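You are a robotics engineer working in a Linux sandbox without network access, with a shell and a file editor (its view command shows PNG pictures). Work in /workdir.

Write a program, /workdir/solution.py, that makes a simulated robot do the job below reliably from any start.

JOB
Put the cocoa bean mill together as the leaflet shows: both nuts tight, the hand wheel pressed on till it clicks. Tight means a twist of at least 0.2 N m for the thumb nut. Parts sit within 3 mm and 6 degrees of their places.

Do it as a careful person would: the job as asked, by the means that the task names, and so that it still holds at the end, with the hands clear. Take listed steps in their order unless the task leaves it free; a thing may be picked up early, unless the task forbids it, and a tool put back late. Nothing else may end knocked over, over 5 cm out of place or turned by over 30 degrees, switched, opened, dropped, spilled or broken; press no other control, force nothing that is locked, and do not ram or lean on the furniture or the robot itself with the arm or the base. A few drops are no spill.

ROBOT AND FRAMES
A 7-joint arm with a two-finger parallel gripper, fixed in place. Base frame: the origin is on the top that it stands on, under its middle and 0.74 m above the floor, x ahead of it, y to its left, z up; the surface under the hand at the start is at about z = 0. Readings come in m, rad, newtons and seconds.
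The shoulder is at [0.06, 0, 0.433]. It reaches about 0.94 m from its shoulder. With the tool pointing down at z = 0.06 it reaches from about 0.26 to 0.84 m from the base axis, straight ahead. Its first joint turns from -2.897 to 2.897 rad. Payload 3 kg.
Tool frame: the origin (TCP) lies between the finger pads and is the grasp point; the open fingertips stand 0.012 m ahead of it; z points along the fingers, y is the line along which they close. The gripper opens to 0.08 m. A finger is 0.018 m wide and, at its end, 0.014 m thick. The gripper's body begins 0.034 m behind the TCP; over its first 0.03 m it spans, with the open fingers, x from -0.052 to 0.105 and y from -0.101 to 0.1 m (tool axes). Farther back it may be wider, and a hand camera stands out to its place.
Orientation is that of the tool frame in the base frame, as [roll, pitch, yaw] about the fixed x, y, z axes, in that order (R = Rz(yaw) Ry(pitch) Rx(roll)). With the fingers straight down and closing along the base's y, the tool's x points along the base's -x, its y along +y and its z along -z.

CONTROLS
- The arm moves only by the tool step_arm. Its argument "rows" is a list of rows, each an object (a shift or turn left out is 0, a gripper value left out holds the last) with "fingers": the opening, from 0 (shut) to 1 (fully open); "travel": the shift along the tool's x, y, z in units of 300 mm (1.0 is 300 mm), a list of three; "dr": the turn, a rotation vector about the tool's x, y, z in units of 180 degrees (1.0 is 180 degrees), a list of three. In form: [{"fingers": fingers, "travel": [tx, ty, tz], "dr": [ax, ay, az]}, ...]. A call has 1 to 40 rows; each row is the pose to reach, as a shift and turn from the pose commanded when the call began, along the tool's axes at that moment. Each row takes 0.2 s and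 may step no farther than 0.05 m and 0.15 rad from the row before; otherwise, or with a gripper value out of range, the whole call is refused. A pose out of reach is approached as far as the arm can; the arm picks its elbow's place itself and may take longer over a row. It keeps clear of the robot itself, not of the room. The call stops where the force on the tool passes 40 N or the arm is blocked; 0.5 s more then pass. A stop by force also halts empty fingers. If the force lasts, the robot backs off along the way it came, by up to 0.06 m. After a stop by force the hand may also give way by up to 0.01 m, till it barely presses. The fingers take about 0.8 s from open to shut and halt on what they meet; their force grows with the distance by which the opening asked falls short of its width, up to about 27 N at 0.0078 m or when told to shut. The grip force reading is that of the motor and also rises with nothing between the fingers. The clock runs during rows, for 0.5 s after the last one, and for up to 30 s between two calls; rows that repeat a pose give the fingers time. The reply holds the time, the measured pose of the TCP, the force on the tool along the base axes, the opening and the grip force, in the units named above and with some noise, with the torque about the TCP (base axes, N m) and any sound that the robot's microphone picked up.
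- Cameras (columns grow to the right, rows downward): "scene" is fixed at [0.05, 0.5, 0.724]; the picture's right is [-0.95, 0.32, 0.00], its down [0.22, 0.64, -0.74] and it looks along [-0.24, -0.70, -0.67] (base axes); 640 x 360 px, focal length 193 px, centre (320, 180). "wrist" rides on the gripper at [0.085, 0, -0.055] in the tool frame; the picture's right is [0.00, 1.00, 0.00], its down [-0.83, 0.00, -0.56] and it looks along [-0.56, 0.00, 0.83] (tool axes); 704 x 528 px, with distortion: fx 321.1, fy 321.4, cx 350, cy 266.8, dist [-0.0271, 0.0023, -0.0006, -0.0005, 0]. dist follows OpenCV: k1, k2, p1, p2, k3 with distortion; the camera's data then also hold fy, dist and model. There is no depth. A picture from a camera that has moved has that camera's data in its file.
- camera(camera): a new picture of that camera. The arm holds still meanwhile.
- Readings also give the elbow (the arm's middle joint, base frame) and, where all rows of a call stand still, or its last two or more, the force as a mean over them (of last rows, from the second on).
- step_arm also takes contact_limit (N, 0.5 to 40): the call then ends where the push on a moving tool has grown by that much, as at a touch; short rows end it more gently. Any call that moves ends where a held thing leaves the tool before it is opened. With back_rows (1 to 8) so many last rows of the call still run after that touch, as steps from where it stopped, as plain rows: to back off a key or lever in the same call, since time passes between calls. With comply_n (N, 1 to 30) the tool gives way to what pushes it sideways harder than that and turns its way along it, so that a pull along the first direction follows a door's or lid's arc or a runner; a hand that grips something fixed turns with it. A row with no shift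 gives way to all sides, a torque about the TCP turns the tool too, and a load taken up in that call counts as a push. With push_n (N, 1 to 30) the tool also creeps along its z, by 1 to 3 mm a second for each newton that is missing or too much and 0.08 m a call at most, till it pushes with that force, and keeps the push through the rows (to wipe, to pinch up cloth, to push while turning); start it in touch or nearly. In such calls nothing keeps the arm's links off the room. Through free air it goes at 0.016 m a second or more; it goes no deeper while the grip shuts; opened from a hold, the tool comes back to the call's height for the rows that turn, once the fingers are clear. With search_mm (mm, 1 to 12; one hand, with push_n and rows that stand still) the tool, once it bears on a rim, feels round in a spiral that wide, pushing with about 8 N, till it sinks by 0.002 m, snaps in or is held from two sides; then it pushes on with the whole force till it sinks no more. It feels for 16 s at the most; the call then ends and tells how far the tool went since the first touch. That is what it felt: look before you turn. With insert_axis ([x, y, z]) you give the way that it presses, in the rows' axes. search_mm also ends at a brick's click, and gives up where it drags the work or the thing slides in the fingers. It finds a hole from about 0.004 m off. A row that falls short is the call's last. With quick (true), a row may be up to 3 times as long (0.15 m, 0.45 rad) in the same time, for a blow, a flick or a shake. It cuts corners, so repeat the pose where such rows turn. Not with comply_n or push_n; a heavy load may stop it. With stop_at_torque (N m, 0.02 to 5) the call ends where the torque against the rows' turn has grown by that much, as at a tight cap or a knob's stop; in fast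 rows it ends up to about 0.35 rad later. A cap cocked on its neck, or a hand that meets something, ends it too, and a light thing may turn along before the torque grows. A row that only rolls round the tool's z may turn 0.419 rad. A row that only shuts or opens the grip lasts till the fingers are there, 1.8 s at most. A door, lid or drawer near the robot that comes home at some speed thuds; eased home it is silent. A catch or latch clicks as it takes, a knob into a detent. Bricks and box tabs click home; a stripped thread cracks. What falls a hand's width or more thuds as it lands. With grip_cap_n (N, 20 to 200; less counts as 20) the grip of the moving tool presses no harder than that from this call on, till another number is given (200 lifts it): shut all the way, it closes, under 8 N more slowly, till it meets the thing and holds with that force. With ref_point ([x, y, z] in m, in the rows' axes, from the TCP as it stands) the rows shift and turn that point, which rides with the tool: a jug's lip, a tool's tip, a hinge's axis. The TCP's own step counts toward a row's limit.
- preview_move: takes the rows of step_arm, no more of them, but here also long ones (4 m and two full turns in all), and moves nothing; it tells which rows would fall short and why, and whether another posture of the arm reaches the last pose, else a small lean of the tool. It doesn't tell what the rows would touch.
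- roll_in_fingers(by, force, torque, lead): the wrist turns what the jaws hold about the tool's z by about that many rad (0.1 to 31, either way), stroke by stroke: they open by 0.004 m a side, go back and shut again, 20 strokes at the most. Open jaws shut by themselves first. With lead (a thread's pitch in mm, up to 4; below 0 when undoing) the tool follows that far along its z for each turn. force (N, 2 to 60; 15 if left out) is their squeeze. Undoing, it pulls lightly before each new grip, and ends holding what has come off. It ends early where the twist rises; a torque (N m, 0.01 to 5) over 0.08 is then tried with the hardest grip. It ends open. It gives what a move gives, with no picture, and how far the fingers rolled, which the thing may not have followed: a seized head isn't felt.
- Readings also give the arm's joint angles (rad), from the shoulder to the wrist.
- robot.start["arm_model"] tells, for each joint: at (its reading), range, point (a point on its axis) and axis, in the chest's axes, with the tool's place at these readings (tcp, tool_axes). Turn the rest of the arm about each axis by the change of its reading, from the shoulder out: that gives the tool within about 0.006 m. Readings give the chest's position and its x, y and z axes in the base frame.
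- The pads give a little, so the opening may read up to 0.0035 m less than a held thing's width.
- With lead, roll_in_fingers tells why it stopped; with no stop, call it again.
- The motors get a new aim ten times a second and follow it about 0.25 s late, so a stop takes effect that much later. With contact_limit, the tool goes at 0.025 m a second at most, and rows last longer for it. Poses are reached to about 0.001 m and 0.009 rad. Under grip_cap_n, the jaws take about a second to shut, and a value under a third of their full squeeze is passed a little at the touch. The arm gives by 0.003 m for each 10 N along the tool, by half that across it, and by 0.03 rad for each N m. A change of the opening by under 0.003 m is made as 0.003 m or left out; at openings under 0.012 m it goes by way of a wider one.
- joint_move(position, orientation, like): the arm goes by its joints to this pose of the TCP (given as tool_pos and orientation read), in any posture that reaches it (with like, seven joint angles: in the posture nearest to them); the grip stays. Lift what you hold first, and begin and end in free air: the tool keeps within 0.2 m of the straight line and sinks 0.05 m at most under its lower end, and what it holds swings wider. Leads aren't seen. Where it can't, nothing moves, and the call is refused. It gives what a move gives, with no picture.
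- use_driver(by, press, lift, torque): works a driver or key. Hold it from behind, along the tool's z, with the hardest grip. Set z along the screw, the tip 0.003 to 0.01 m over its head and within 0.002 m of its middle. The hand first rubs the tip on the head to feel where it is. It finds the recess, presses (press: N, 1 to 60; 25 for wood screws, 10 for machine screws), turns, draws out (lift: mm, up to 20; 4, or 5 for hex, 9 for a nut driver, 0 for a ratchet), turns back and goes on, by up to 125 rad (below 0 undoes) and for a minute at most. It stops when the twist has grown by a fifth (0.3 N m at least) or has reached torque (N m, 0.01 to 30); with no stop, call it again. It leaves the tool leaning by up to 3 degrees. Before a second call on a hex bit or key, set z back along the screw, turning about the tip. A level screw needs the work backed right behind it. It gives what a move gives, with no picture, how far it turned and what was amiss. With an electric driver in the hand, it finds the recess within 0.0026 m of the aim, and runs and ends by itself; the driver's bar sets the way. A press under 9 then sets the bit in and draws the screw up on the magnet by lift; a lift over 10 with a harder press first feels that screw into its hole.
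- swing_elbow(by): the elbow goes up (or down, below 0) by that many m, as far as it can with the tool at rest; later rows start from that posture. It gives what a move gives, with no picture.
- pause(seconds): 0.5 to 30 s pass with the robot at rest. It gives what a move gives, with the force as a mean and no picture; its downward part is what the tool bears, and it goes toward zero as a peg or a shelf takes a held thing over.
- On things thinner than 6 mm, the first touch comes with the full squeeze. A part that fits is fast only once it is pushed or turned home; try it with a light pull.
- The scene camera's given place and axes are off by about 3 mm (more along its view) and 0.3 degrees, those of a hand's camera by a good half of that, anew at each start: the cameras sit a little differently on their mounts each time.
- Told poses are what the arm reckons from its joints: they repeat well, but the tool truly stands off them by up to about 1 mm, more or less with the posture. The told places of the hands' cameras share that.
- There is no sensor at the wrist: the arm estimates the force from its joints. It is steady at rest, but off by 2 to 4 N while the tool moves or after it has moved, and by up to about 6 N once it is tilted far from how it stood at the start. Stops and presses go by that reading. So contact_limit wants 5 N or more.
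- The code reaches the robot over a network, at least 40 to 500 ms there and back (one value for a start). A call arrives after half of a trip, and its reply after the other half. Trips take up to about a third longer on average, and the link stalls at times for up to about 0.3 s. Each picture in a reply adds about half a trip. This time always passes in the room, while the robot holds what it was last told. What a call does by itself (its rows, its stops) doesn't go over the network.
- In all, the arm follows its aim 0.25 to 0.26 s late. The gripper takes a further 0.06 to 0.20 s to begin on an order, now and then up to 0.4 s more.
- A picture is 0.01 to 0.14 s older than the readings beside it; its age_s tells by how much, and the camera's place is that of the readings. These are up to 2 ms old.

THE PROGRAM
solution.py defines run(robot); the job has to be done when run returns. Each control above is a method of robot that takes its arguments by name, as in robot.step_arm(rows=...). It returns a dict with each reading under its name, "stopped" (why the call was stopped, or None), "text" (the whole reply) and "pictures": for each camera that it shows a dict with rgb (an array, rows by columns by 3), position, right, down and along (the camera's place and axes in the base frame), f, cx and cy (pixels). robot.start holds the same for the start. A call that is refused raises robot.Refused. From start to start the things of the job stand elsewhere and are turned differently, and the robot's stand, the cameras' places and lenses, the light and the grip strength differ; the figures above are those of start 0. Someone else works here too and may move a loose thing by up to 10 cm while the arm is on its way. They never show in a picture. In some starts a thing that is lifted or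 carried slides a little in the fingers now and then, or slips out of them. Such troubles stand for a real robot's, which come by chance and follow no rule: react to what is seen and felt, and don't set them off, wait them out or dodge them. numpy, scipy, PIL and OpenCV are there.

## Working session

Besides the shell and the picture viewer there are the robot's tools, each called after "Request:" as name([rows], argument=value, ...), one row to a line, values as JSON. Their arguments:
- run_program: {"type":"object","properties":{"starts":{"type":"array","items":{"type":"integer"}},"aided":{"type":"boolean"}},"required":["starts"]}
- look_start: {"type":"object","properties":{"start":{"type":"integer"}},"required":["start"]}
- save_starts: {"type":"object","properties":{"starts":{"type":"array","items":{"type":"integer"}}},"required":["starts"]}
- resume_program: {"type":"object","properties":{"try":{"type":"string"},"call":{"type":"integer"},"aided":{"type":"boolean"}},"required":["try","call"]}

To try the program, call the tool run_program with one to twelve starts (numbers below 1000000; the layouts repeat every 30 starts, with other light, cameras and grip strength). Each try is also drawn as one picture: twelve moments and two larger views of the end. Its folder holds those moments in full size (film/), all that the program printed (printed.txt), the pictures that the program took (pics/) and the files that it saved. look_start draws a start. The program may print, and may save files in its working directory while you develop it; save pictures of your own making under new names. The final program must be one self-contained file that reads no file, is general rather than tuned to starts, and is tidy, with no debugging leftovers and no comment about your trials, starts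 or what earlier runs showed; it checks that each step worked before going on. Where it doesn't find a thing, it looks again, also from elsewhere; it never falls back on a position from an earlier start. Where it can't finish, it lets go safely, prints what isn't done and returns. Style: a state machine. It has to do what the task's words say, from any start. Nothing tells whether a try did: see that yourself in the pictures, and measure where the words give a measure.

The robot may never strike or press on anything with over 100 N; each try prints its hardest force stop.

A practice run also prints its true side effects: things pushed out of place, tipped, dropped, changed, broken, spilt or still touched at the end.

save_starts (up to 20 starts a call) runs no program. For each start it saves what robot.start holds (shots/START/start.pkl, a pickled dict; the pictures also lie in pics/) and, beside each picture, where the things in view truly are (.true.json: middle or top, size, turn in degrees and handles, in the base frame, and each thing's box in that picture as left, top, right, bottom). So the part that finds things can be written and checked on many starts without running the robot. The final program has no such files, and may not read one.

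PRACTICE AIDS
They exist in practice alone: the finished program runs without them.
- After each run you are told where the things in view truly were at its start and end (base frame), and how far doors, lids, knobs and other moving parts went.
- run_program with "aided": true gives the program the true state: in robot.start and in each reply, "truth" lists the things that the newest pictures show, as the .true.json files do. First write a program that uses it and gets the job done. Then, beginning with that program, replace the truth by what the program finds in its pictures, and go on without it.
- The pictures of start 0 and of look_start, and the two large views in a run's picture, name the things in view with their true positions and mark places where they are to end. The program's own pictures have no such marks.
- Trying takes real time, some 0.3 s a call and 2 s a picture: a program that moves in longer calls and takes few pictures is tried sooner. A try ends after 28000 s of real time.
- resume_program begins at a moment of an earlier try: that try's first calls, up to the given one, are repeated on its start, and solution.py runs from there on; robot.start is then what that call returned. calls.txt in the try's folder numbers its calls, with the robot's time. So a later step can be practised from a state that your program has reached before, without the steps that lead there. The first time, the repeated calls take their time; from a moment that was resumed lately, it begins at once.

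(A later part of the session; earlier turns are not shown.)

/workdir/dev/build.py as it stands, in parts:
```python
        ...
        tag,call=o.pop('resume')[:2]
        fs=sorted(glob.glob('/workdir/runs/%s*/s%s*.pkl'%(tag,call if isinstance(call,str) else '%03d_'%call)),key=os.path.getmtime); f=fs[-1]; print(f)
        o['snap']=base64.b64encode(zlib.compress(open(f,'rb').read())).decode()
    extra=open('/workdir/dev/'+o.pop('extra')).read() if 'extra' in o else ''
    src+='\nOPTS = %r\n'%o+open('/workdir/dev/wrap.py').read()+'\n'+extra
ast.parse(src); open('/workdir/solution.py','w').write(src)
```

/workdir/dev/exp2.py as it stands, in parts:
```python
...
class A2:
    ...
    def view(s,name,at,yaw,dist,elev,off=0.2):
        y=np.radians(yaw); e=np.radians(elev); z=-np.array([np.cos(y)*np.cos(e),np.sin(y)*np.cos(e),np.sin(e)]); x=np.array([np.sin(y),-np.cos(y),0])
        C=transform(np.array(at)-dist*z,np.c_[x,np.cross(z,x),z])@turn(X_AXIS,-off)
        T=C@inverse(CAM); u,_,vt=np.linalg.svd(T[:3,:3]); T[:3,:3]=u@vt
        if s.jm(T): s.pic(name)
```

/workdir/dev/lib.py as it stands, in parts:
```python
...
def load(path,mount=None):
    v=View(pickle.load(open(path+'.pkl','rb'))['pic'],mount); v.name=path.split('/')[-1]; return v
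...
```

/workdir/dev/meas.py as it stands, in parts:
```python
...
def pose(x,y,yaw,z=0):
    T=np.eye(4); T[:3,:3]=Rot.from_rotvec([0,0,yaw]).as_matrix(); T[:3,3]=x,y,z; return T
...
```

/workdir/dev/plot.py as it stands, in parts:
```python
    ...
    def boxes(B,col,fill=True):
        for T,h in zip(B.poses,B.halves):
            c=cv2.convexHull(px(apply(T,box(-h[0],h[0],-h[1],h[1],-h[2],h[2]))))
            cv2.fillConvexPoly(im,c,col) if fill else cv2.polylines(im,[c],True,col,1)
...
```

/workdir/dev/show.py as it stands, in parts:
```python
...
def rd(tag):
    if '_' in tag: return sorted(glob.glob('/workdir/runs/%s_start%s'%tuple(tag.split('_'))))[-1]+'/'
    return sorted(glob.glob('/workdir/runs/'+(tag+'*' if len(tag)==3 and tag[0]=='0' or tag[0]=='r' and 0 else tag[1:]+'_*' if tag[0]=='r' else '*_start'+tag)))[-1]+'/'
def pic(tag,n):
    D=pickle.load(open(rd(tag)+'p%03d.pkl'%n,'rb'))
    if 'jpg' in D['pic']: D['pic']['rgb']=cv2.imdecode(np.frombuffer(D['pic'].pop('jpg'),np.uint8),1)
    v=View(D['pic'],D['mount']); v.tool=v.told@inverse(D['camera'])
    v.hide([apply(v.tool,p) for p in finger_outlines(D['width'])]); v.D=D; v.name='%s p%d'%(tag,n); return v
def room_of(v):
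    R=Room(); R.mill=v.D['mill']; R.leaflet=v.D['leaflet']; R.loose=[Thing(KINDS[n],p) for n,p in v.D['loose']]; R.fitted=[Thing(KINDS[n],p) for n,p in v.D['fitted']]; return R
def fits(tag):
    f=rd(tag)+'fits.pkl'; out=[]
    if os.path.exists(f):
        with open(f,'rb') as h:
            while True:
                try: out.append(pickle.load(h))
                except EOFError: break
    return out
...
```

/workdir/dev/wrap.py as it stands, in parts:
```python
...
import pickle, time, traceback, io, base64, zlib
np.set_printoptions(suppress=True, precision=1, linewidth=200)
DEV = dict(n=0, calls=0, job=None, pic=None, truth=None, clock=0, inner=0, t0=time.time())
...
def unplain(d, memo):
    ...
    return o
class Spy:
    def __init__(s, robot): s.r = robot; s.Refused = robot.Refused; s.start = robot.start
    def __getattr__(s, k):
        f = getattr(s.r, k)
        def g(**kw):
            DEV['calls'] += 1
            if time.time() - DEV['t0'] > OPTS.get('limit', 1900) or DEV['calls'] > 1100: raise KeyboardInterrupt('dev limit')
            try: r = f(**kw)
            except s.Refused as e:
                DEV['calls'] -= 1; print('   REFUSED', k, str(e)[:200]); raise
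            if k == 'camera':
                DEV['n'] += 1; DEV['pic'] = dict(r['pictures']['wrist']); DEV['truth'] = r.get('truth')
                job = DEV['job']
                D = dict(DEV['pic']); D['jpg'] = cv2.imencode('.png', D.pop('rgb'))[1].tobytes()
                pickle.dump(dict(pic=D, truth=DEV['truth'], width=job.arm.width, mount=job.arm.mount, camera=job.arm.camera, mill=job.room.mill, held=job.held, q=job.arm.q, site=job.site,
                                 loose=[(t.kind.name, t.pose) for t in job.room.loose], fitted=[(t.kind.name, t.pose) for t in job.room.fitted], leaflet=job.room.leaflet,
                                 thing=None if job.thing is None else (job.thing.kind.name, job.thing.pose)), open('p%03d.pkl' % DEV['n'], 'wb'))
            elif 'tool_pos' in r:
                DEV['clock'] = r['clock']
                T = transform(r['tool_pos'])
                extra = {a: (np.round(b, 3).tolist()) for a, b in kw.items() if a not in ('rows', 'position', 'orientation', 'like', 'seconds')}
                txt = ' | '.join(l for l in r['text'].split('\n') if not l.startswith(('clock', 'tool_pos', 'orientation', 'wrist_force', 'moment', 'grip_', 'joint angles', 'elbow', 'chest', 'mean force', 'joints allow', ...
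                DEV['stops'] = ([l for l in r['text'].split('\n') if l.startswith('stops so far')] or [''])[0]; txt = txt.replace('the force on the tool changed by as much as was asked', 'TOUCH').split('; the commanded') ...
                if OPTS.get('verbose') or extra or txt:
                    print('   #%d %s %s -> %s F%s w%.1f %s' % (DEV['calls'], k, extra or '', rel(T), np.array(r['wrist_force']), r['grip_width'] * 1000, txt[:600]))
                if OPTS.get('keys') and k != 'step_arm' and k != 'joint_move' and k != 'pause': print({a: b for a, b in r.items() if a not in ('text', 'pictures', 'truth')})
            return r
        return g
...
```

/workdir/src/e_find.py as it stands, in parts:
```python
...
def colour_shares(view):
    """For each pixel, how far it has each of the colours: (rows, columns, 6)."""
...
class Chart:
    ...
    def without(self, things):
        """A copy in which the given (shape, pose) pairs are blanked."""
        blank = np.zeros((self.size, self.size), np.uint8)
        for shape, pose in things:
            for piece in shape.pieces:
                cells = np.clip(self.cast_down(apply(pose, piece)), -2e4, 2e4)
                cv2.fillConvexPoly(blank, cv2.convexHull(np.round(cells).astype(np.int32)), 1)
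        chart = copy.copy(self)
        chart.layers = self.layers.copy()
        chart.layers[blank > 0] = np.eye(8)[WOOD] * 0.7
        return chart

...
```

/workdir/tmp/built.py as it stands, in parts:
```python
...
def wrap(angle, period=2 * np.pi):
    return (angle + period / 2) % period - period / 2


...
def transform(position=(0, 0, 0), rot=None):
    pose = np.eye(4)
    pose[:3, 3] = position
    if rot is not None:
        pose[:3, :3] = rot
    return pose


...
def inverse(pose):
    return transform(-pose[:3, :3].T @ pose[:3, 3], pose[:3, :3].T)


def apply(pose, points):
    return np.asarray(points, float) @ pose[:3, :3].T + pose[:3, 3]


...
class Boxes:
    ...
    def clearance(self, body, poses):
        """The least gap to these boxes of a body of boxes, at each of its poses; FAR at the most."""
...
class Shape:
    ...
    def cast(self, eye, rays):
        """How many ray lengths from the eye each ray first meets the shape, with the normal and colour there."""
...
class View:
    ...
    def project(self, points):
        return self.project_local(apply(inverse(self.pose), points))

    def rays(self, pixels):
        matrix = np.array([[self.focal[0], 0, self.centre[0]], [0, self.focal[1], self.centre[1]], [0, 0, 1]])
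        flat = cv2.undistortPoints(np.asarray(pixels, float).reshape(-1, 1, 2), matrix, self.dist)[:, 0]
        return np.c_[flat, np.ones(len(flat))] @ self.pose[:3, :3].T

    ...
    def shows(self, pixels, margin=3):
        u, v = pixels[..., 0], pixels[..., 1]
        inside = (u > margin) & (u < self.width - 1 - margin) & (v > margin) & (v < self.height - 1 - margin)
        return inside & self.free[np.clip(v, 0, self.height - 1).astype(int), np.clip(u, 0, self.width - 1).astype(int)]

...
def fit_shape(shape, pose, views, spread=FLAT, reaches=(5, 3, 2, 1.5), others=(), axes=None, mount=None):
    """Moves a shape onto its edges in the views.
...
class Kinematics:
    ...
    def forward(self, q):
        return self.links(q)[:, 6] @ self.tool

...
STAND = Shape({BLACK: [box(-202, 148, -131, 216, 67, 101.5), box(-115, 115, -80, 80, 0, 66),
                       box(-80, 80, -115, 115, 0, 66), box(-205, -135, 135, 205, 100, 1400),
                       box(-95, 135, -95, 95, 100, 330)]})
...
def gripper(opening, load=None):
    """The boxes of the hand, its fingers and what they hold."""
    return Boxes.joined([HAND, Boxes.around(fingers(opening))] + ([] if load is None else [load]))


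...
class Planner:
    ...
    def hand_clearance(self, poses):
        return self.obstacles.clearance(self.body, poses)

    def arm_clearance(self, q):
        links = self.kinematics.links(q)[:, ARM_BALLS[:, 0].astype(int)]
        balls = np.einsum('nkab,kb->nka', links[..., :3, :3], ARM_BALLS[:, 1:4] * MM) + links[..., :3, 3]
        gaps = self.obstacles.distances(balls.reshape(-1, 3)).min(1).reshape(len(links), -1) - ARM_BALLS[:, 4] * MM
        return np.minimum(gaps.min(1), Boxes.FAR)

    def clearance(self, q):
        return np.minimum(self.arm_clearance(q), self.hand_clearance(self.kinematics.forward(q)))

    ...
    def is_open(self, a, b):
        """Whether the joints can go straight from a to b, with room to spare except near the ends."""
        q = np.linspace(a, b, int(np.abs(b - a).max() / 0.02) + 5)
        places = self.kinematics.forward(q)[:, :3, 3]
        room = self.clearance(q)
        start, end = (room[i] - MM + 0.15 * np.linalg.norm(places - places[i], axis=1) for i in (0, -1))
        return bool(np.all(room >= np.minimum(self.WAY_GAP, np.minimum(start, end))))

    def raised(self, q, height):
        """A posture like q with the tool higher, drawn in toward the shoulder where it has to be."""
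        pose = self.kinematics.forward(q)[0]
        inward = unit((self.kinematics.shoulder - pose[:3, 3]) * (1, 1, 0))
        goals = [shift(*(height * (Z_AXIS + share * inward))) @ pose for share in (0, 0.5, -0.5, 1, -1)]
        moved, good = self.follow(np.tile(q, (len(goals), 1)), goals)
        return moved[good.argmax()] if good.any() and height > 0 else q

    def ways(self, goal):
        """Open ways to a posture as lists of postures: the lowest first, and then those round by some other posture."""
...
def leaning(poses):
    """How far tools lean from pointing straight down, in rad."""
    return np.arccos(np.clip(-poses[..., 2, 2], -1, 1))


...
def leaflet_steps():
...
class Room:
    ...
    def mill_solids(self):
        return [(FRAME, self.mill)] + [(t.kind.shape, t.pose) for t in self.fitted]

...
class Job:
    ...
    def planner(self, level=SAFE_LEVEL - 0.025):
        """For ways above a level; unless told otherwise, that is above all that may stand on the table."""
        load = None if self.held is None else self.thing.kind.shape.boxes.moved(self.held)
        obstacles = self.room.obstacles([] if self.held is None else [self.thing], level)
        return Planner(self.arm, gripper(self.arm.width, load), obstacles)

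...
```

```bash
cd /workdir && export OMP_NUM_THREADS=1 OPENBLAS_NUM_THREADS=1 && python3 dev/show.py 021_63:66,67,82,106 021_69:95,96 -f; awk '/^\[choose\] nib pan/{p=1} p' runs/021_start69/log.txt | cut -c1-230 | grep -v "pause" | tail -42; grep -n "PANS = \|nib pan" -A2 old/src_020/i_kinds.py
```

```text
   p093 see_thing 0.42 n336 at [218.1 124.2   0. ] moved [ 1.6 -1.4  0. ] rot [ 0.   0.  -1.6]
[pick] nib pan t=1001 #435 real 1117 
   #436 step_arm {'contact_limit': 8} -> [155.5 130.1  19.5] F[ 0.9 -1.2  1.5] w28.6 
   #437 step_arm  -> [155.6 130.   19.5] F[ 0.6 -2.3  1.2] w18.0 
[carry] nib pan t=1006 #437 real 1121 
   #438 step_arm  -> [155.1 129.9  49.2] F[ 0.2 -3.3 -2. ] w18.0 
   #439 step_arm  -> [154.8 129.6 139.7] F[ 2.  -0.6 -1.3] w18.0 
   #440 step_arm  -> [-176.  -200.6  462.8] F[ 1.3 -2.3 -2.2] w18.0 
   #441 joint_move  -> [-176.  -201.2  463.1] F[ 2.7 -0.8 -1.5] w18.0 
   #442 step_arm  -> [  -0.2 -177.3   52.9] F[ 2.1 -0.5 -1.3] w18.0 
   #443 joint_move  -> [  -0.2 -179.5   51.7] F[ 2.4 -1.  -1.4] w18.0 
   #444 step_arm {'contact_limit': 10} -> [  -0.2 -180.1   27.9] F[ 1.7 -0.8  1. ] w18.0 
[line_up] nib pan t=1022 #444 real 1142 
   #445 step_arm {'contact_limit': 10} -> [   0.1 -179.7   26.8] F[ 1.2 -1.2 -0.1] w18.0 
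   p094 see_held 0.44 n116 at [-68.1   0.   21.5] moved [-5.3  0.   2.3] rot [-0.2 -1.3  0.1]
   p094 see_mill 0.00 n0 at [0. 0. 0.] moved [0. 0. 0.] rot [0. 0. 0.]
   #448 step_arm {'contact_limit': 10} -> [   0.1 -174.5   31.2] F[ 1.3  0.7 -1.9] w18.0 
   p095 see_held 0.48 n117 at [-67.8   0.1  21.6] moved [0.3 0.1 0.1] rot [-0.1  0.2  0.1]
   p095 see_mill 0.00 n0 at [0. 0. 0.] moved [0. 0. 0.] rot [0. 0. 0.]
[insert] nib pan t=1027 #450 real 1149 
   #451 step_arm {'contact_limit': 10} -> [  -0.3 -123.    30.9] F[0.2 0.8 0. ] w18.0 
   depth left 56.8
[leave_halfway] nib pan t=1032 #451 real 1155 
   #452 step_arm  -> [  -0.2 -123.    30.6] F[0.9 1.4 0.1] w22.1 
   #453 step_arm  -> [  -0.2 -179.1   30.5] F[ 1.1 -2.6 -0.9] w22.1 
   #454 step_arm  -> [   0.8 -179.9  144.7] F[ 1.  -1.5 -0.3] w22.1 
[push_home] nib pan t=1037 #454 real 1158 
   #455 step_arm  -> [   0.5 -179.6  144.8] F[ 0.9 -1.1 -0.6] w0.0 
   #456 joint_move  -> [   0.3 -180.2  184.7] F[ 1.5 -0.5 -0.4] w0.0 
   #457 joint_move  -> [  22.7 -159.   139.2] F[ 0.7 -0.3  0.1] w0.0 
   #458 joint_move  -> [ -45.3 -146.4  230.6] F[ 0.3 -3.  -1.7] w0.0 
   #459 joint_move  -> [  -0.3 -148.9  140.8] F[ 1.6 -0.5  0.5] w0.0 
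   #460 step_arm {'contact_limit': 10} -> [   0.2 -149.7   24.9] F[ 1.8 -0.4  0.8] w0.0 
   #461 step_arm {'contact_limit': 8} -> [  0.2 -82.   24.3] F[ 0.2  0.  -0.2] w0.0 
   #462 step_arm  -> [  -0.2 -149.7   24.4] F[ 1.6 -1.7 -1.6] w0.0 
   p096 see_mill 0.67 n232 at [0.2 0.9 0. ] moved [0.2 0.9 0. ] rot [-0.  0.  0.]
   p096 see_on_mill 0.37 n60 at [  0.3 -19.7   5.9] moved [  0.1 -21.6   0.2] rot [-0.3 -0.1  0.2]
[next_step] nib pan t=1060 #464 real 1177 
   #465 step_arm  -> [   0.  -149.1  140.6] F[ 1.8 -0.7 -1.8] w0.0 
[choose]  t=1062 #465 real 1178 
[finish]  t=1062 #465 real 1178 
The mill is put together.
91:PANS = Kind('nib pan', PAN, [np.eye(4)], pinches([(0, -62.5, 19.5)], 180, 17.2, (0, -12, -24), lean_cost=0.0),
92-            [g for closing in (0, 180) for g in
93-             pinches([(0, -60, 19.5)], closing, 17.2, ANY_LEAN)
--
126:               Step('nib pan', PANS, (0, 1, 5.6), -Y_AXIS, 106, short=41, securing='leave_halfway')])
127-
128-
```

View /workdir/tmp/a.png

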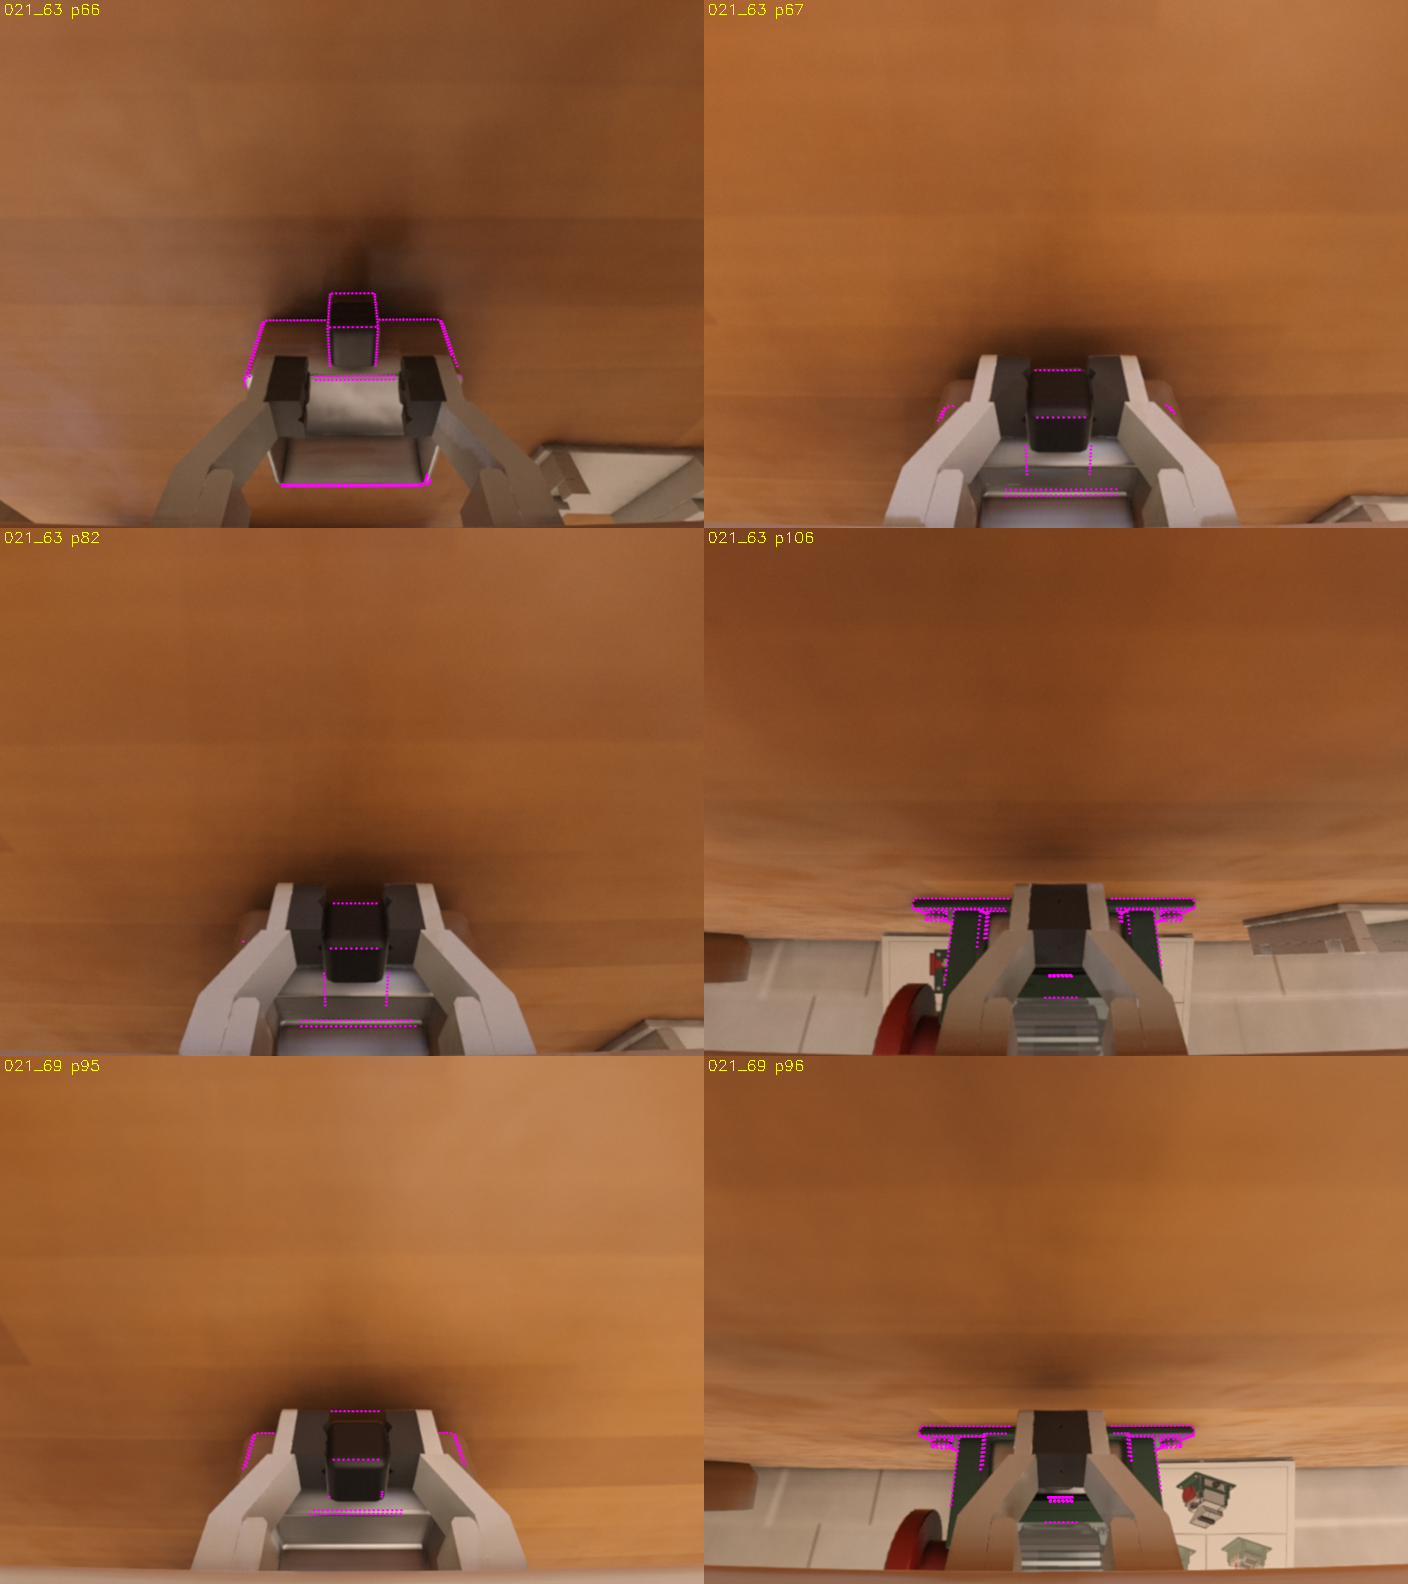

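```bash
cd /workdir && export OMP_NUM_THREADS=1 OPENBLAS_NUM_THREADS=1 && cat > dev/t1.py <<'E'
from show import *
for s in (63,64,66,67,69,70):
    tag='021_%d'%s; out=[]
    for f in sorted(glob.glob(rd(tag)+'p*.pkl')):
        D=pickle.load(open(f,'rb'))
        if D['held'] is None or not D['thing'] or D['thing'][0]!='nib pan' or D['width']<0.01: continue
        t=[t for t in D['truth'] or [] if 'pan' in t['name']]
        if not t: continue
        v=pic(tag,int(f[-7:-4])); out.append((f[-7:-4],np.round(apply(inverse(v.tool),t[0]['middle'])*1000,1).tolist(),np.round(np.array(t[0]['size'])*1000,1).tolist()))
    print(s,out)
print(t)
E
python3 dev/t1.py; awk '/^\[choose\] nib pan/{p=1} p' runs/021_start70/log.txt | cut -c1-330 | grep -v "pause" | head -50
```

```text
[choose] nib pan t=1233 #494 real 1321 
   plan nib pan at [422.   63.1   0. ] tilt 0 w17 o29 lean 0 cost 0.4 -> mill [   0.  -119.5   27.1] lean 0 cost 1.4
[approach] nib pan t=1233 #494 real 1321 
   #495 step_arm  -> [ -0.4  -0.1 230.1] F[ 0.1  0.1 -1.5] w28.8 
   #496 joint_move  -> [475.9  31.2 144.2] F[ 0.4  1.2 -0.9] w28.8 
   p098 see_thing 0.70 n434 at [422.3  62.8   0. ] moved [ 0.3 -0.3  0. ] rot [ 0.   0.  -0.1]
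   #499 step_arm {'contact_limit': 10} -> [476.3  31.2  49.7] F[-0.2  0.3 -0.4] w28.8 
   p099 see_thing 0.61 n345 at [421.4  62.9   0. ] moved [-0.9  0.1  0. ] rot [0. 0. 0.]
[pick] nib pan t=1247 #501 real 1332 
   #502 step_arm {'contact_limit': 8} -> [475.   31.6  19.5] F[ 0.4  1.8 -0.7] w28.8 
   #503 step_arm  -> [474.9  31.6  19.6] F[ 0.   0.6 -1.7] w18.0 
[carry] nib pan t=1252 #503 real 1335 
   #504 step_arm  -> [474.7  31.4  49.3] F[-1.1  0.4 -3.3] w18.0 
   #505 step_arm  -> [242.  153.7 198. ] F[-0.6  1.5 -2.6] w18.0 
   #506 joint_move  -> [241.  153.5 197.4] F[-0.6  1.4 -3.3] w18.0 
   #507 step_arm  -> [  75.  -155.3  212. ] F[-0.1  0.2 -2.1] w18.0 out of reach, approached as far as the arm can: row 15 (row 15: the arm would meet the robot's body; short by 0.017 m and 0.035 rad)
   REFUSED joint_move it found no way there; nothing moved
   REFUSED joint_move it found no way there; nothing moved
   REFUSED joint_move it found no way there; nothing moved
   #508 step_arm  -> [  75. -155.  212.] F[ 0.   0.4 -2. ] w18.0 out of reach, approached as far as the arm can: row 1 (row 1: the arm would meet the robot's body; short by 0.021 m and 0.035 rad)
   REFUSED joint_move it found no way there; nothing moved
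   REFUSED joint_move it found no way there; nothing moved
   REFUSED joint_move it found no way there; nothing moved
   #509 step_arm  -> [  75. -155.  212.] F[-0.1  0.6 -2.1] w18.0 out of reach, approached as far as the arm can: row 1 (row 1: the arm would meet the robot's body; short by 0.021 m and 0.035 rad)
   REFUSED joint_move it found no way there; nothing moved
   REFUSED joint_move it found no way there; nothing moved
   REFUSED joint_move it found no way there; nothing moved
[set_aside] nib pan t=1266 #509 real 1355 the way is blocked
[carry] nib pan t=1266 #509 real 1355 
   #510 step_arm  -> [232.4 116.2 169.2] F[ 0.   2.2 -2.8] w18.0 
   #511 joint_move  -> [231.6 117.1 169.5] F[-0.3  1.6 -3.4] w18.0 
   #512 step_arm  -> [542.5  57.7  73.9] F[-0.5  1.  -1.9] w18.0 
   #513 joint_move  -> [542.7  56.8  75.1] F[ 0.   1.4 -2.9] w18.0 
   #514 step_arm {'contact_limit': 10} -> [542.4  57.2  50. ] F[-0.2  0.  -1.5] w18.0 
[set_down] nib pan t=1280 #514 real 1371 
   p100 see_held 0.38 n122 at [-65.2   0.2  20.3] moved [-3.3  0.2  0.6] rot [ 0.1 -1.7 -0.2]
   #517 step_arm {'contact_limit': 6} -> [542.   57.2  20.3] F[ 0.4  1.4 -1.2] w18.0 
   #518 step_arm  -> [542.1  57.1  20.4] F[-1.2  1.5  0.2] w24.8 
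   #519 step_arm  -> [541.9  56.7  49.8] F[-1.3  0.6 -1.6] w24.8 
   #520 step_arm  -> [542.9  57.9 145. ] F[ 0.4  0.  -1.6] w24.8 
[choose] nib pan t=1289 #520 real 1381 
   plan nib pan at [496.2 103.    0. ] tilt 0 w17 o29 lean 0 cost 0.1 -> mill [   0.  -119.5   27.1] lean 0 cost 4.4
[approach] nib pan t=1289 #520 real 1381 
   #521 step_arm  -> [542.8  57.7 145. ] F[ 0.2  0.9 -2.6] w29.2 
   #522 joint_move  -> [539.9  58.9 144.1] F[-2.   0.4 -2.4] w29.2 
   p101 see_thing 0.66 n448 at [499.2  99.8   0. ] moved [ 3.  -3.2  0. ] rot [0.  0.  0.2]
   #525 step_arm {'contact_limit': 10} -> [543.8  55.7  50.2] F[-0.9  0.2 -1.5] w29.2 
   p102 see_thing 0.59 n346 at [498.3 100.8   0. ] moved [-1.  1.  0.] rot [0.  0.  0.2]
[pick] nib pan t=1300 #527 real 1389 
   #528 step_arm {'contact_limit': 8} -> [542.8  56.5  20.3] F[-0.9  2.  -1.2] w29.2 Traceback (most recent call last):
  File "/workdir/dev/t1.py", line 9, in <module>
    v=pic(tag,int(f[-7:-4])); out.append((f[-7:-4],np.round(apply(inverse(v.tool),t[0]['middle'])*1000,1).tolist(),np.round(np.array(t[0]['size'])*1000,1).tolist()))
                                                                                  ~~~~^^^^^^^^^^
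KeyError: 'middle'
```

```bash
cd /workdir && export OMP_NUM_THREADS=1 OPENBLAS_NUM_THREADS=1 && cat > dev/snap.py <<'E'
from show import *
exec(open('/workdir/dev/wrap.py').read().split('class Spy')[0].replace("np.set_printoptions(suppress=True, precision=1, linewidth=200)",""))
class Spy: pass
def snap(tag,name):
    S=pickle.load(open(glob.glob(rd(tag)+'s%s*.pkl'%name)[0],'rb')); j=unplain(S['job'],{}); DEV['job']=j
    fresh=leaflet_steps(); j.steps[:]=[[f for f in fresh if f.name==s.name][0] for s in j.steps]; return j
E
cat > dev/t1.py <<'E'
from snap import *
np.set_printoptions(precision=2)
j=snap('021_70','509_set_aside'); K=j.arm.kinematics
print('stuck q',j.arm.q,'tcp',j.arm.pose[:3,3]*1000, 'tool x',j.arm.pose[:3,0],'z',j.arm.pose[:3,2]); P=j.planner(0.0)
print('clear hand',P.hand_clearance(j.arm.pose[None]),'arm',P.arm_clearance(j.arm.q[None]), 'stand', STAND.boxes.clearance(gripper(0.018),j.arm.pose[None]))
put=j.plan.put; print('ready',put.ready_posture,put.ready[:3,3]*1000,put.ready[:3,0], STAND.boxes.clearance(gripper(0.018),put.ready[None])); print('above',put.above_posture,put.above[:3,3]*1000,STAND.boxes.clearance(gripper(0.018),put.above[None]))
for w in itertools.islice(P.ways(P.raised(put.ready_posture,0.025)),4): print([np.round(K.forward(q)[0][:3,3]*1000) for q in w])
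j=snap('021_63','346_carry'); put=j.plan.put; print('63 start',j.arm.q,'goal',put.ready_posture); P=j.planner(0.0)
j.arm.q=j.plan.take.ready_posture
for w in itertools.islice(P.ways(P.raised(put.ready_posture,0.025)),3): print([np.round(K.forward(q)[0][:3,3]*1000) for q in w],w[1])
for s in (63,64,66,67,69,70):
    tag='021_%d'%s; out=[]
    for f in sorted(glob.glob(rd(tag)+'p*.pkl')):
        D=pickle.load(open(f,'rb'))
        if D['held'] is None or not D['thing'] or D['thing'][0]!='nib pan' or D['width']<0.01: continue
        t=[t for t in D['truth'] or [] if 'pan' in t['name']]
        if t: print(t); break
    if t: break
E
python3 dev/t1.py; grep -h "robot's body" runs/0{19,20,21}_*/log.txt | cut -c1-200 | sort | uniq -c | sort -rn | head
```

```text
stuck q [ 0.73 -0.12 -0.17  2.94  2.88 -0.31 -1.6 ] tcp [217.9  57.8 212. ] tool x [-0.73  0.68 -0.06] z [ 0.05 -0.04 -1.  ]
clear hand [-0.02] arm [0.02] stand [-0.02]
ready [ 1.05  0.7  -0.18  2.6   2.49  0.19 -0.8 ] [253.32 128.27  27.1 ] [-0.71  0.7   0.  ] [0.01]
above [ 0.21  0.27  0.66  2.82  2.13 -0.2  -0.51] [253.32 128.27 144.5 ] [0.02]
[array([217.,  58., 211.]), array([187.,  84., 212.]), array([253., 128.,  52.])]
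[array([217.,  58., 211.]), array([187.,  84., 212.]), array([253., 128.,  52.])]
[array([217.,  58., 211.]), array([187.,  84., 212.]), array([253., 128.,  52.])]
[array([217.,  58., 211.]), array([187.,  84., 212.]), array([253., 128.,  52.])]
63 start [ 1.52  0.76  0.01  2.33 -0.17  0.05 -3.01] goal [ 0.25  0.71  0.01  2.46  0.24 -0.02 -1.55]
[array([ 60., 469., 210.]), array([569.,   0., 919.]), array([479.,  89.,  52.]), array([479.,  89.,  52.])] [ 0.54 -0.21 -0.83  1.62  1.61  1.61 -2.76]
[{'name': 'nib pan', 'centre': [0.479, 0.139, 0.023], 'size': [0.083, 0.118, 0.03], 'yaw': 0.0, 'tilt': 0, 'foot_top_z': [0.007, 0.038]}]
      1    #643 step_arm  -> [  70.5 -159.2  211.3] F[-0.6  1.4 -3. ] w18.0 out of reach, approached as far as the arm can: row 1 (row 1: the arm would meet the robot's body; short by 0.019 m and 0.035 rad)
      1    #642 step_arm  -> [  70.5 -159.2  211.3] F[-0.8  1.4 -3. ] w18.0 out of reach, approached as far as the arm can: row 1 (row 1: the arm would meet the robot's body; short by 0.018 m and 0.035 rad)
      1    #641 step_arm  -> [  70.6 -159.4  211.4] F[-0.7  1.7 -3.1] w18.0 out of reach, approached as far as the arm can: row 16 (row 16: the arm would meet the robot's body; short by 0.014 m and 0.017 rad)
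      1    #602 step_arm  -> [  69.8 -158.1  212.4] F[-0.3  0.9 -2.2] w18.0 out of reach, approached as far as the arm can: row 1 (row 1: the arm would meet the robot's body; short by 0.019 m and 0.035 rad)
      1    #601 step_arm  -> [  69.8 -158.1  212.4] F[-0.4  0.8 -2.2] w18.0 out of reach, approached as far as the arm can: row 1 (row 1: the arm would meet the robot's body; short by 0.019 m and 0.035 rad)
      1    #600 step_arm  -> [  69.9 -158.5  212.3] F[-0.4  0.9 -2.5] w18.0 out of reach, approached as far as the arm can: row 16 (row 16: the arm would meet the robot's body; short by 0.014 m and 0.017 rad)
      1    #561 step_arm  -> [  71.4 -158.5  211.9] F[-0.4  0.3 -2.4] w18.0 out of reach, approached as far as the arm can: row 1 (row 1: the arm would meet the robot's body; short by 0.019 m and 0.035 rad)
      1    #560 step_arm  -> [  71.4 -158.4  211.7] F[-0.3  0.5 -1.9] w18.0 out of reach, approached as far as the arm can: row 1 (row 1: the arm would meet the robot's body; short by 0.018 m and 0.035 rad)
      1    #559 step_arm  -> [  71.  -157.6  211.6] F[ 0.1  0.9 -2.5] w18.0 out of reach, approached as far as the arm can: row 15 (row 15: the arm would meet the robot's body; short by 0.014 m and 0.017 rad)
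      1    #535 step_arm  -> [  70.5 -158.1  211.4] F[ 1.   1.7 -2.8] w18.0 out of reach, approached as far as the arm can: row 1 (row 1: the arm would meet the robot's body; short by 0.019 m and 0.035 rad)
```

```bash
cd /workdir && export OMP_NUM_THREADS=1 OPENBLAS_NUM_THREADS=1 && cat > dev/t1.py <<'E'
from snap import *
np.set_printoptions(precision=2,linewidth=220)
j=snap('021_63','346_carry'); K=j.arm.kinematics; put=j.plan.put; P=j.planner(0.0)
a=j.plan.take.ready_posture; b=P.raised(put.ready_posture,0.025)
print(K.low,K.high)
for h in (0,0.04,0.09,0.16,0.26):
    u,d=P.raised(a,h),P.raised(b,h); q=np.linspace(u,d,15)
    print(h,P.is_open(a,u),P.is_open(d,b),u,d); print('  hand',P.hand_clearance(K.forward(q))*1000,'\n  arm',P.arm_clearance(q)*1000, '\n z',K.forward(q)[:,2,3]*1000, 'tilt',np.degrees(leaning(K.forward(q))).max())
for s in (63,64,66,67,69,70):
    tag='021_%d'%s; out=[]
    for f in sorted(glob.glob(rd(tag)+'p*.pkl')):
        D=pickle.load(open(f,'rb'))
        if D['held'] is None or not D['thing'] or D['thing'][0]!='nib pan' or D['width']<0.01: continue
        t=[t for t in D['truth'] or [] if 'pan' in t['name']]
        if not t: continue
        v=pic(tag,int(f[-7:-4])); out.append((f[-7:-4],np.round(apply(inverse(v.tool),t[0]['centre'])*1000).astype(int).tolist(),t[0]['tilt']))
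    print(s,out)
E
python3 dev/t1.py
```

```text
[-2.81 -1.68 -2.81  0.53 -2.81 -0.53 -3.6 ] [2.81 1.68 2.81 2.98 2.81 3.07 2.03]
0 True True [ 1.54  0.67  0.02  2.37 -0.1   0.1  -3.06] [ 0.27  0.62 -0.01  2.5   0.24  0.02 -1.55]
  hand [ 30.3   30.35  30.42  15.36   0.97   1.34   1.08   1.43 -33.99 -34.23 -38.63 -38.33 -29.2  -18.78  17.32] 
  arm [ 40.    40.    40.    40.    40.    40.    40.    40.    29.46   5.36 -10.14 -11.82   7.96  40.    40.  ] 
 z [49.5  49.6  49.72 49.84 49.98 50.12 50.28 50.45 50.64 50.84 51.06 51.29 51.54 51.81 52.1 ] tilt 0.37058142757005985
0.04 True False [ 1.52  0.54  0.03  2.42 -0.1   0.17 -3.07] [ 0.31  0.49 -0.05  2.55  0.23  0.1  -1.54]
  hand [ 40.    40.    40.    40.    40.    40.    40.    11.8  -12.55 -12.69 -22.17 -24.5  -26.86 -23.74  17.61] 
  arm [40.   40.   40.   40.   40.   40.   40.   40.   40.   34.8  25.39 27.89 39.76 40.   40.  ] 
 z [89.5  89.56 89.63 89.73 89.85 89.98 90.13 90.31 90.5  90.72 90.95 91.21 91.48 91.78 92.1 ] tilt 0.2916987912361543
0.09 True False [ 1.5   0.39  0.06  2.47 -0.08  0.28 -3.08] [ 0.38  0.33 -0.13  2.6   0.19  0.22 -1.5 ]
  hand [ 40.    40.    40.    40.    40.    40.    40.    37.24  30.79  20.45  -3.57 -21.27 -22.3  -21.82  18.05] 
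  arm [40. 40. 40. 40. 40. 40. 40. 40. 40. 40. 40. 40. 40. 40. 40.] 
 z [139.5  139.45 139.44 139.47 139.54 139.65 139.8  139.98 140.2  140.45 140.72 141.03 141.36 141.72 142.1 ] tilt 0.19635671810409014
0.16 True False [ 1.47  0.19  0.09  2.5  -0.04  0.45 -3.11] [ 0.46  0.1  -0.24  2.64  0.06  0.41 -1.41]
  hand [40. 40. 40. 40. 40. 40. 40. 40. 40. 40. 40. 40. 40. 40. 40.] 
  arm [40. 40. 40. 40. 40. 40. 40. 40. 40. 40. 40. 40. 40. 40. 40.] 
 z [209.5  209.5  209.55 209.64 209.78 209.96 210.16 210.38 210.62 210.87 211.13 211.39 211.64 211.88 212.1 ] tilt 0.39463430623220197
0.26 True False [ 1.43 -0.05  0.14  2.48  0.01  0.71 -3.15] [ 0.52 -0.17 -0.32  2.6  -0.08  0.71 -1.3 ]
  hand [40. 40. 40. 40. 40. 40. 40. 40. 40. 40. 40. 40. 40. 40. 40.] 
  arm [40. 40. 40. 40. 40. 40. 40. 40. 40. 40. 40. 40. 40. 40. 40.] 
 z [309.5  310.18 310.83 311.45 312.01 312.51 312.93 313.25 313.48 313.58 313.57 313.42 313.13 312.69 312.1 ] tilt 0.8434021415811127
63 [('067', [-50, 0, 4], 0), ('068', [-50, 0, -4], 2), ('069', [-50, -1, -6], 7), ('070', [-50, 0, -6], 0), ('071', [-50, 0, -7], 0), ('072', [-50, 0, -6], 1), ('073', [-51, 0, -6], 2), ('082', [-52, 1, 5], 0), ('083', [-51, 0, 5], 0), ('090', [-52, 0, 4], 0), ('091', [-52, 0, 4], 2), ('092', [-52, 1, 4], 2), ('093', [-52, 0, 4], 2), ('094', [-52, 0, 3], 2), ('095', [-52, 0, 4], 0), ('104', [-51, 0, 4], 0), ('105', [-52, 0, 4], 2)]
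64 [('095', [-52, 1, 4], 1), ('096', [-52, 1, 5], 4), ('097', [-52, 1, 5], 1), ('098', [-52, 1, 5], 1), ('099', [-52, 1, 5], 1), ('100', [-52, 1, 5], 1), ('101', [-52, 1, 5], 0), ('108', [-53, 0, 5], 0), ('109', [-53, 1, 6], 2)]
66 [('079', [-53, 1, 5], 0), ('080', [-52, 1, 5], 1), ('083', [-53, 1, 5], 0), ('084', [-53, 1, 5], 2), ('085', [-53, 0, 4], 2), ('086', [-53, 1, 5], 0), ('093', [-53, 0, 4], 1), ('094', [-52, 1, -9], 2), ('095', [-52, 1, -9], 3), ('096', [-53, 1, -8], 3), ('097', [-52, 1, -8], 3), ('098', [-53, 1, -9], 1), ('099', [-52, 1, -8], 4), ('108', [-53, 1, 5], 0), ('109', [-53, 1, 5], 2), ('110', [-54, 1, -10], 1), ('111', [-53, 1, -10], 4), ('112', [-53, 1, -10], 1), ('113', [-53, 0, -11], 1), ('114', [-53, 1, -10], 1), ('123', [-52, 0, 4], 0), ('124', [-53, 1, 4], 1)]
67 [('080', [-53, 0, 5], 0), ('081', [-52, 1, -8], 0), ('082', [-52, 0, -8], 4), ('083', [-52, 0, -8], 4), ('084', [-52, 0, -8], 1), ('085', [-52, 0, -8], 1), ('086', [-52, 0, -8], 4), ('089', [-51, 0, 4], 1), ('090', [-51, 0, 4], 3), ('091', [-51, 0, 4], 2), ('092', [-51, 0, 4], 3), ('093', [-51, 0, 4], 3), ('094', [-51, 0, 4], 3), ('095', [-51, 0, 5], 0), ('098', [-53, 0, 5], 0), ('099', [-53, 0, -7], 2), ('100', [-53, 0, -6], 11), ('101', [-53, -1, -7], 2), ('102', [-53, 0, -6], 1), ('103', [-53, -1, -6], 1), ('104', [-53, 1, -7], 2), ('113', [-54, -1, 4], 0), ('114', [-54, 0, 3], 3), ('115', [-54, 0, 4], 16), ('116', [-54, 0, 4], 23), ('117', [-54, 0, 4], 23), ('118', [-54, 0, 4], 23), ('119', [-54, 1, 4], 15), ('128', [-53, 0, 5], 0), ('129', [-52, 0, 4], 3), ('130', [-53, 0, 5], 1), ('133', [-54, 0, 5], 0), ('134', [-54, 0, 5], 2), ('135', [-54, 0, 5], 2), ('136', [-54, 1, 5], 1), ('137', [-54, 0, 5], 1), ('138', [-54, 1, 5], 1), ('139', [-54, 0, 5], 0)]
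69 [('094', [-51, 0, 5], 0), ('095', [-50, 0, 4], 1)]
70 [('100', [-49, 0, 5], 0), ('103', [-50, 0, 5], 0), ('106', [-50, 0, 5], 0), ('113', [-50, 0, 4], 0), ('120', [-49, 0, 5], 0)]
```

```bash
cd /workdir && export OMP_NUM_THREADS=1 OPENBLAS_NUM_THREADS=1 && sed -i 's/cells = np.clip(self.cast_down(apply(pose, piece)), -2e4, 2e4)/cells = self.cast_down(apply(pose, piece))/' src/e_find.py && cat > dev/t2.py <<'E'
from show import *
def colour_match(shape,pose,view,others):
    px=view.project(apply(pose,shape.corners)); lo,hi=np.maximum(px.min(0),0),np.minimum(px.max(0),(view.width,view.height))
    pixels=np.stack(np.meshgrid(*np.linspace(lo,hi,30).T),-1).reshape(-1,2); rays=view.rays(pixels)
    casts=[s.cast(apply(inverse(p),view.eye),rays@p[:3,:3]) for s,p in [(shape,pose)]+others]
    own=np.isfinite(casts[0][0])&(np.argmin([c[0] for c in casts],0)==0)&view.shows(pixels)
    if own.sum()<30: return np.nan
    u,v=pixels[own].astype(int).T
    return colour_shares(view)[v,u,casts[0][2][own]].mean()
res={}
for s in map(int,sys.argv[1:]):
    tag='021_%d'%s; F=fits(tag); steps=leaflet_steps()
    pos={i for i,k,p,w in F if w=='see_on_mill'}
    for f in sorted(glob.glob(rd(tag)+'p*.pkl')):
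        n=int(f[-7:-4]); D=pickle.load(open(f,'rb'))
        if D['leaflet'] is None or (D['held'] is not None and n not in pos): continue
        v=pic(tag,n); R=room_of(v); k=len(R.fitted)
        if k>=11: continue
        st=steps[k]; site=D['site'] if D['site'] is not None else R.mill; seat=site@st.seat
        if n not in pos and np.linalg.norm(v.eye-seat[:3,3])>0.3: continue
        spread=np.r_[0.0007+0.002*np.abs(st.way),0.02,0.02,0.03]
        fit=fit_shape(st.kind.shape,seat,[v],spread,(3,2.5,2,1.5),R.mill_solids(),transform(seat[:3,3],site[:3,:3]))
        if fit.samples<40: continue
        res.setdefault((st.kind.name,n in pos),[]).append('%.2f/%.2f'%(fit.score,colour_match(st.kind.shape,seat,v,R.mill_solids())))
for k in sorted(res): print(k,' '.join(res[k]))
E
(python3 dev/t2.py 61 63 64 65 66 > tmp/o1 & python3 dev/t2.py 67 68 69 70 > tmp/o2; wait); cat tmp/o1 tmp/o2 | sort | cut -c1-600
```

```text
('bean hopper', False) 0.46/nan
('bean hopper', True) 0.41/0.47 0.61/0.47 0.62/0.89
('bean hopper', True) 0.67/0.74 0.65/0.83 0.73/0.71
('bearing block', False) 0.27/0.00 0.26/0.00 0.06/0.00 0.21/0.00 0.18/0.00 0.23/0.00 0.62/0.00 0.45/0.00 0.25/0.00 0.26/0.00 0.12/0.00 0.20/0.00 0.28/0.00 0.14/0.03 0.16/0.00 0.12/0.00 0.17/0.06 0.25/0.00 0.13/0.00 0.29/0.00 0.29/0.00 0.16/0.00 0.10/0.11 0.16/0.01 0.26/0.01 0.24/0.00 0.16/0.00 0.23/0.00
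('bearing block', False) 0.27/0.10 0.28/0.00 0.15/0.00 0.25/0.00 0.40/0.00 0.13/0.00 0.55/0.00 0.28/0.00 0.25/0.00 0.24/0.11 0.28/0.00 0.17/0.00 0.28/0.00 0.14/0.00 0.24/0.00 0.49/0.00 0.15/0.19 0.13/0.00 0.11/0.00 0.17/0.00 0.16/0.00 0.25/0.00 0.21/0.00 0.13/0.00 0.28/0.00 0.15/0.00 0.28/0.00 0.31/0.01
('bearing block', True) 0.65/0.95 0.68/0.94 0.68/0.93 0.64/0.91 0.66/0.94 0.67/0.95 0.69/0.95 0.92/0.81
('bearing block', True) 0.80/0.91 0.82/0.90 0.66/0.90 0.61/0.95 0.57/0.89 0.66/0.90 0.68/0.91 0.73/0.90 0.47/0.94 0.64/0.96
('clamp bar', False) 0.27/0.28 0.20/0.39 0.34/0.19 0.31/0.12 0.28/0.27 0.45/0.25
('clamp bar', False) 0.28/0.21 0.33/0.32 0.47/0.26 0.61/0.12 0.28/0.24 0.53/0.30
('clamp bar', True) 0.95/0.87 0.88/0.83 0.85/0.86 0.83/0.86 0.85/0.82 0.89/0.82 0.94/0.85 0.94/0.84 0.81/0.86 0.82/0.89
('clamp bar', True) 0.97/0.82 0.84/0.81 0.92/0.68 0.85/0.84 0.93/0.71 0.93/0.82
('drive roller', True) 0.56/0.90 0.54/0.87 0.56/0.87 0.61/0.71
('drive roller', True) 0.56/0.92 0.37/0.88 0.45/0.85 0.50/0.88 0.54/0.91
('hand wheel', False) 0.05/0.00 0.50/0.99 0.82/1.00 0.67/0.91 0.45/0.96 0.79/1.00 0.67/0.93 0.52/0.96 0.77/0.99 0.59/0.94 0.47/0.98 0.79/0.99 0.65/0.93 0.59/0.97 0.81/0.98 0.65/0.93 0.44/0.98 0.81/0.99 0.65/0.92 0.14/0.00 0.02/0.04 0.14/0.00 0.11/0.00 0.82/0.98 0.70/0.87 0.68/0.94 0.82/0.98 0.68/0.92 0.70/0.93 0.83/0.97 0.75/0.89 0.67/0.94 0.83/0.96 0.69/0.92 0.69/0.93 0.83/0.95 0.71/0.88 0.68/0.94 0.82/0.97 0.73/0.91 0.68/0.90 0.15/0.00 0.04/0.00
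('hand wheel', False) 0.08/0.00 0.15/0.00 0.03/0.00 0.03/0.00
('hand wheel', True) 0.37/0.94 0.34/0.95 0.42/0.93
('hand wheel', True) 0.58/0.95 0.59/0.96 0.38/0.95 0.32/0.93 0.53/0.96
('idle roller', True) 0.51/0.85 0.44/0.86 0.41/0.94 0.59/0.77
('idle roller', True) 0.57/0.91 0.46/0.90 0.45/0.87 0.53/0.87 0.42/0.90
('nib pan', False) 0.01/0.07 0.01/0.05
('nib pan', True) 0.43/0.47 0.57/0.58
('thumb nut', False) 0.10/0.23 0.17/0.11
('thumb nut', False) 0.27/0.26 0.14/0.28 0.22/0.15
('thumb nut', True) 0.69/0.86 0.69/0.98 0.59/0.80 0.72/0.97 0.63/0.83 0.68/0.62 0.70/0.91 0.71/0.59 0.60/0.79 0.69/0.96
('thumb nut', True) 0.73/0.93 0.67/0.98 0.68/0.35 0.71/0.67 0.70/0.90 0.70/0.81
```

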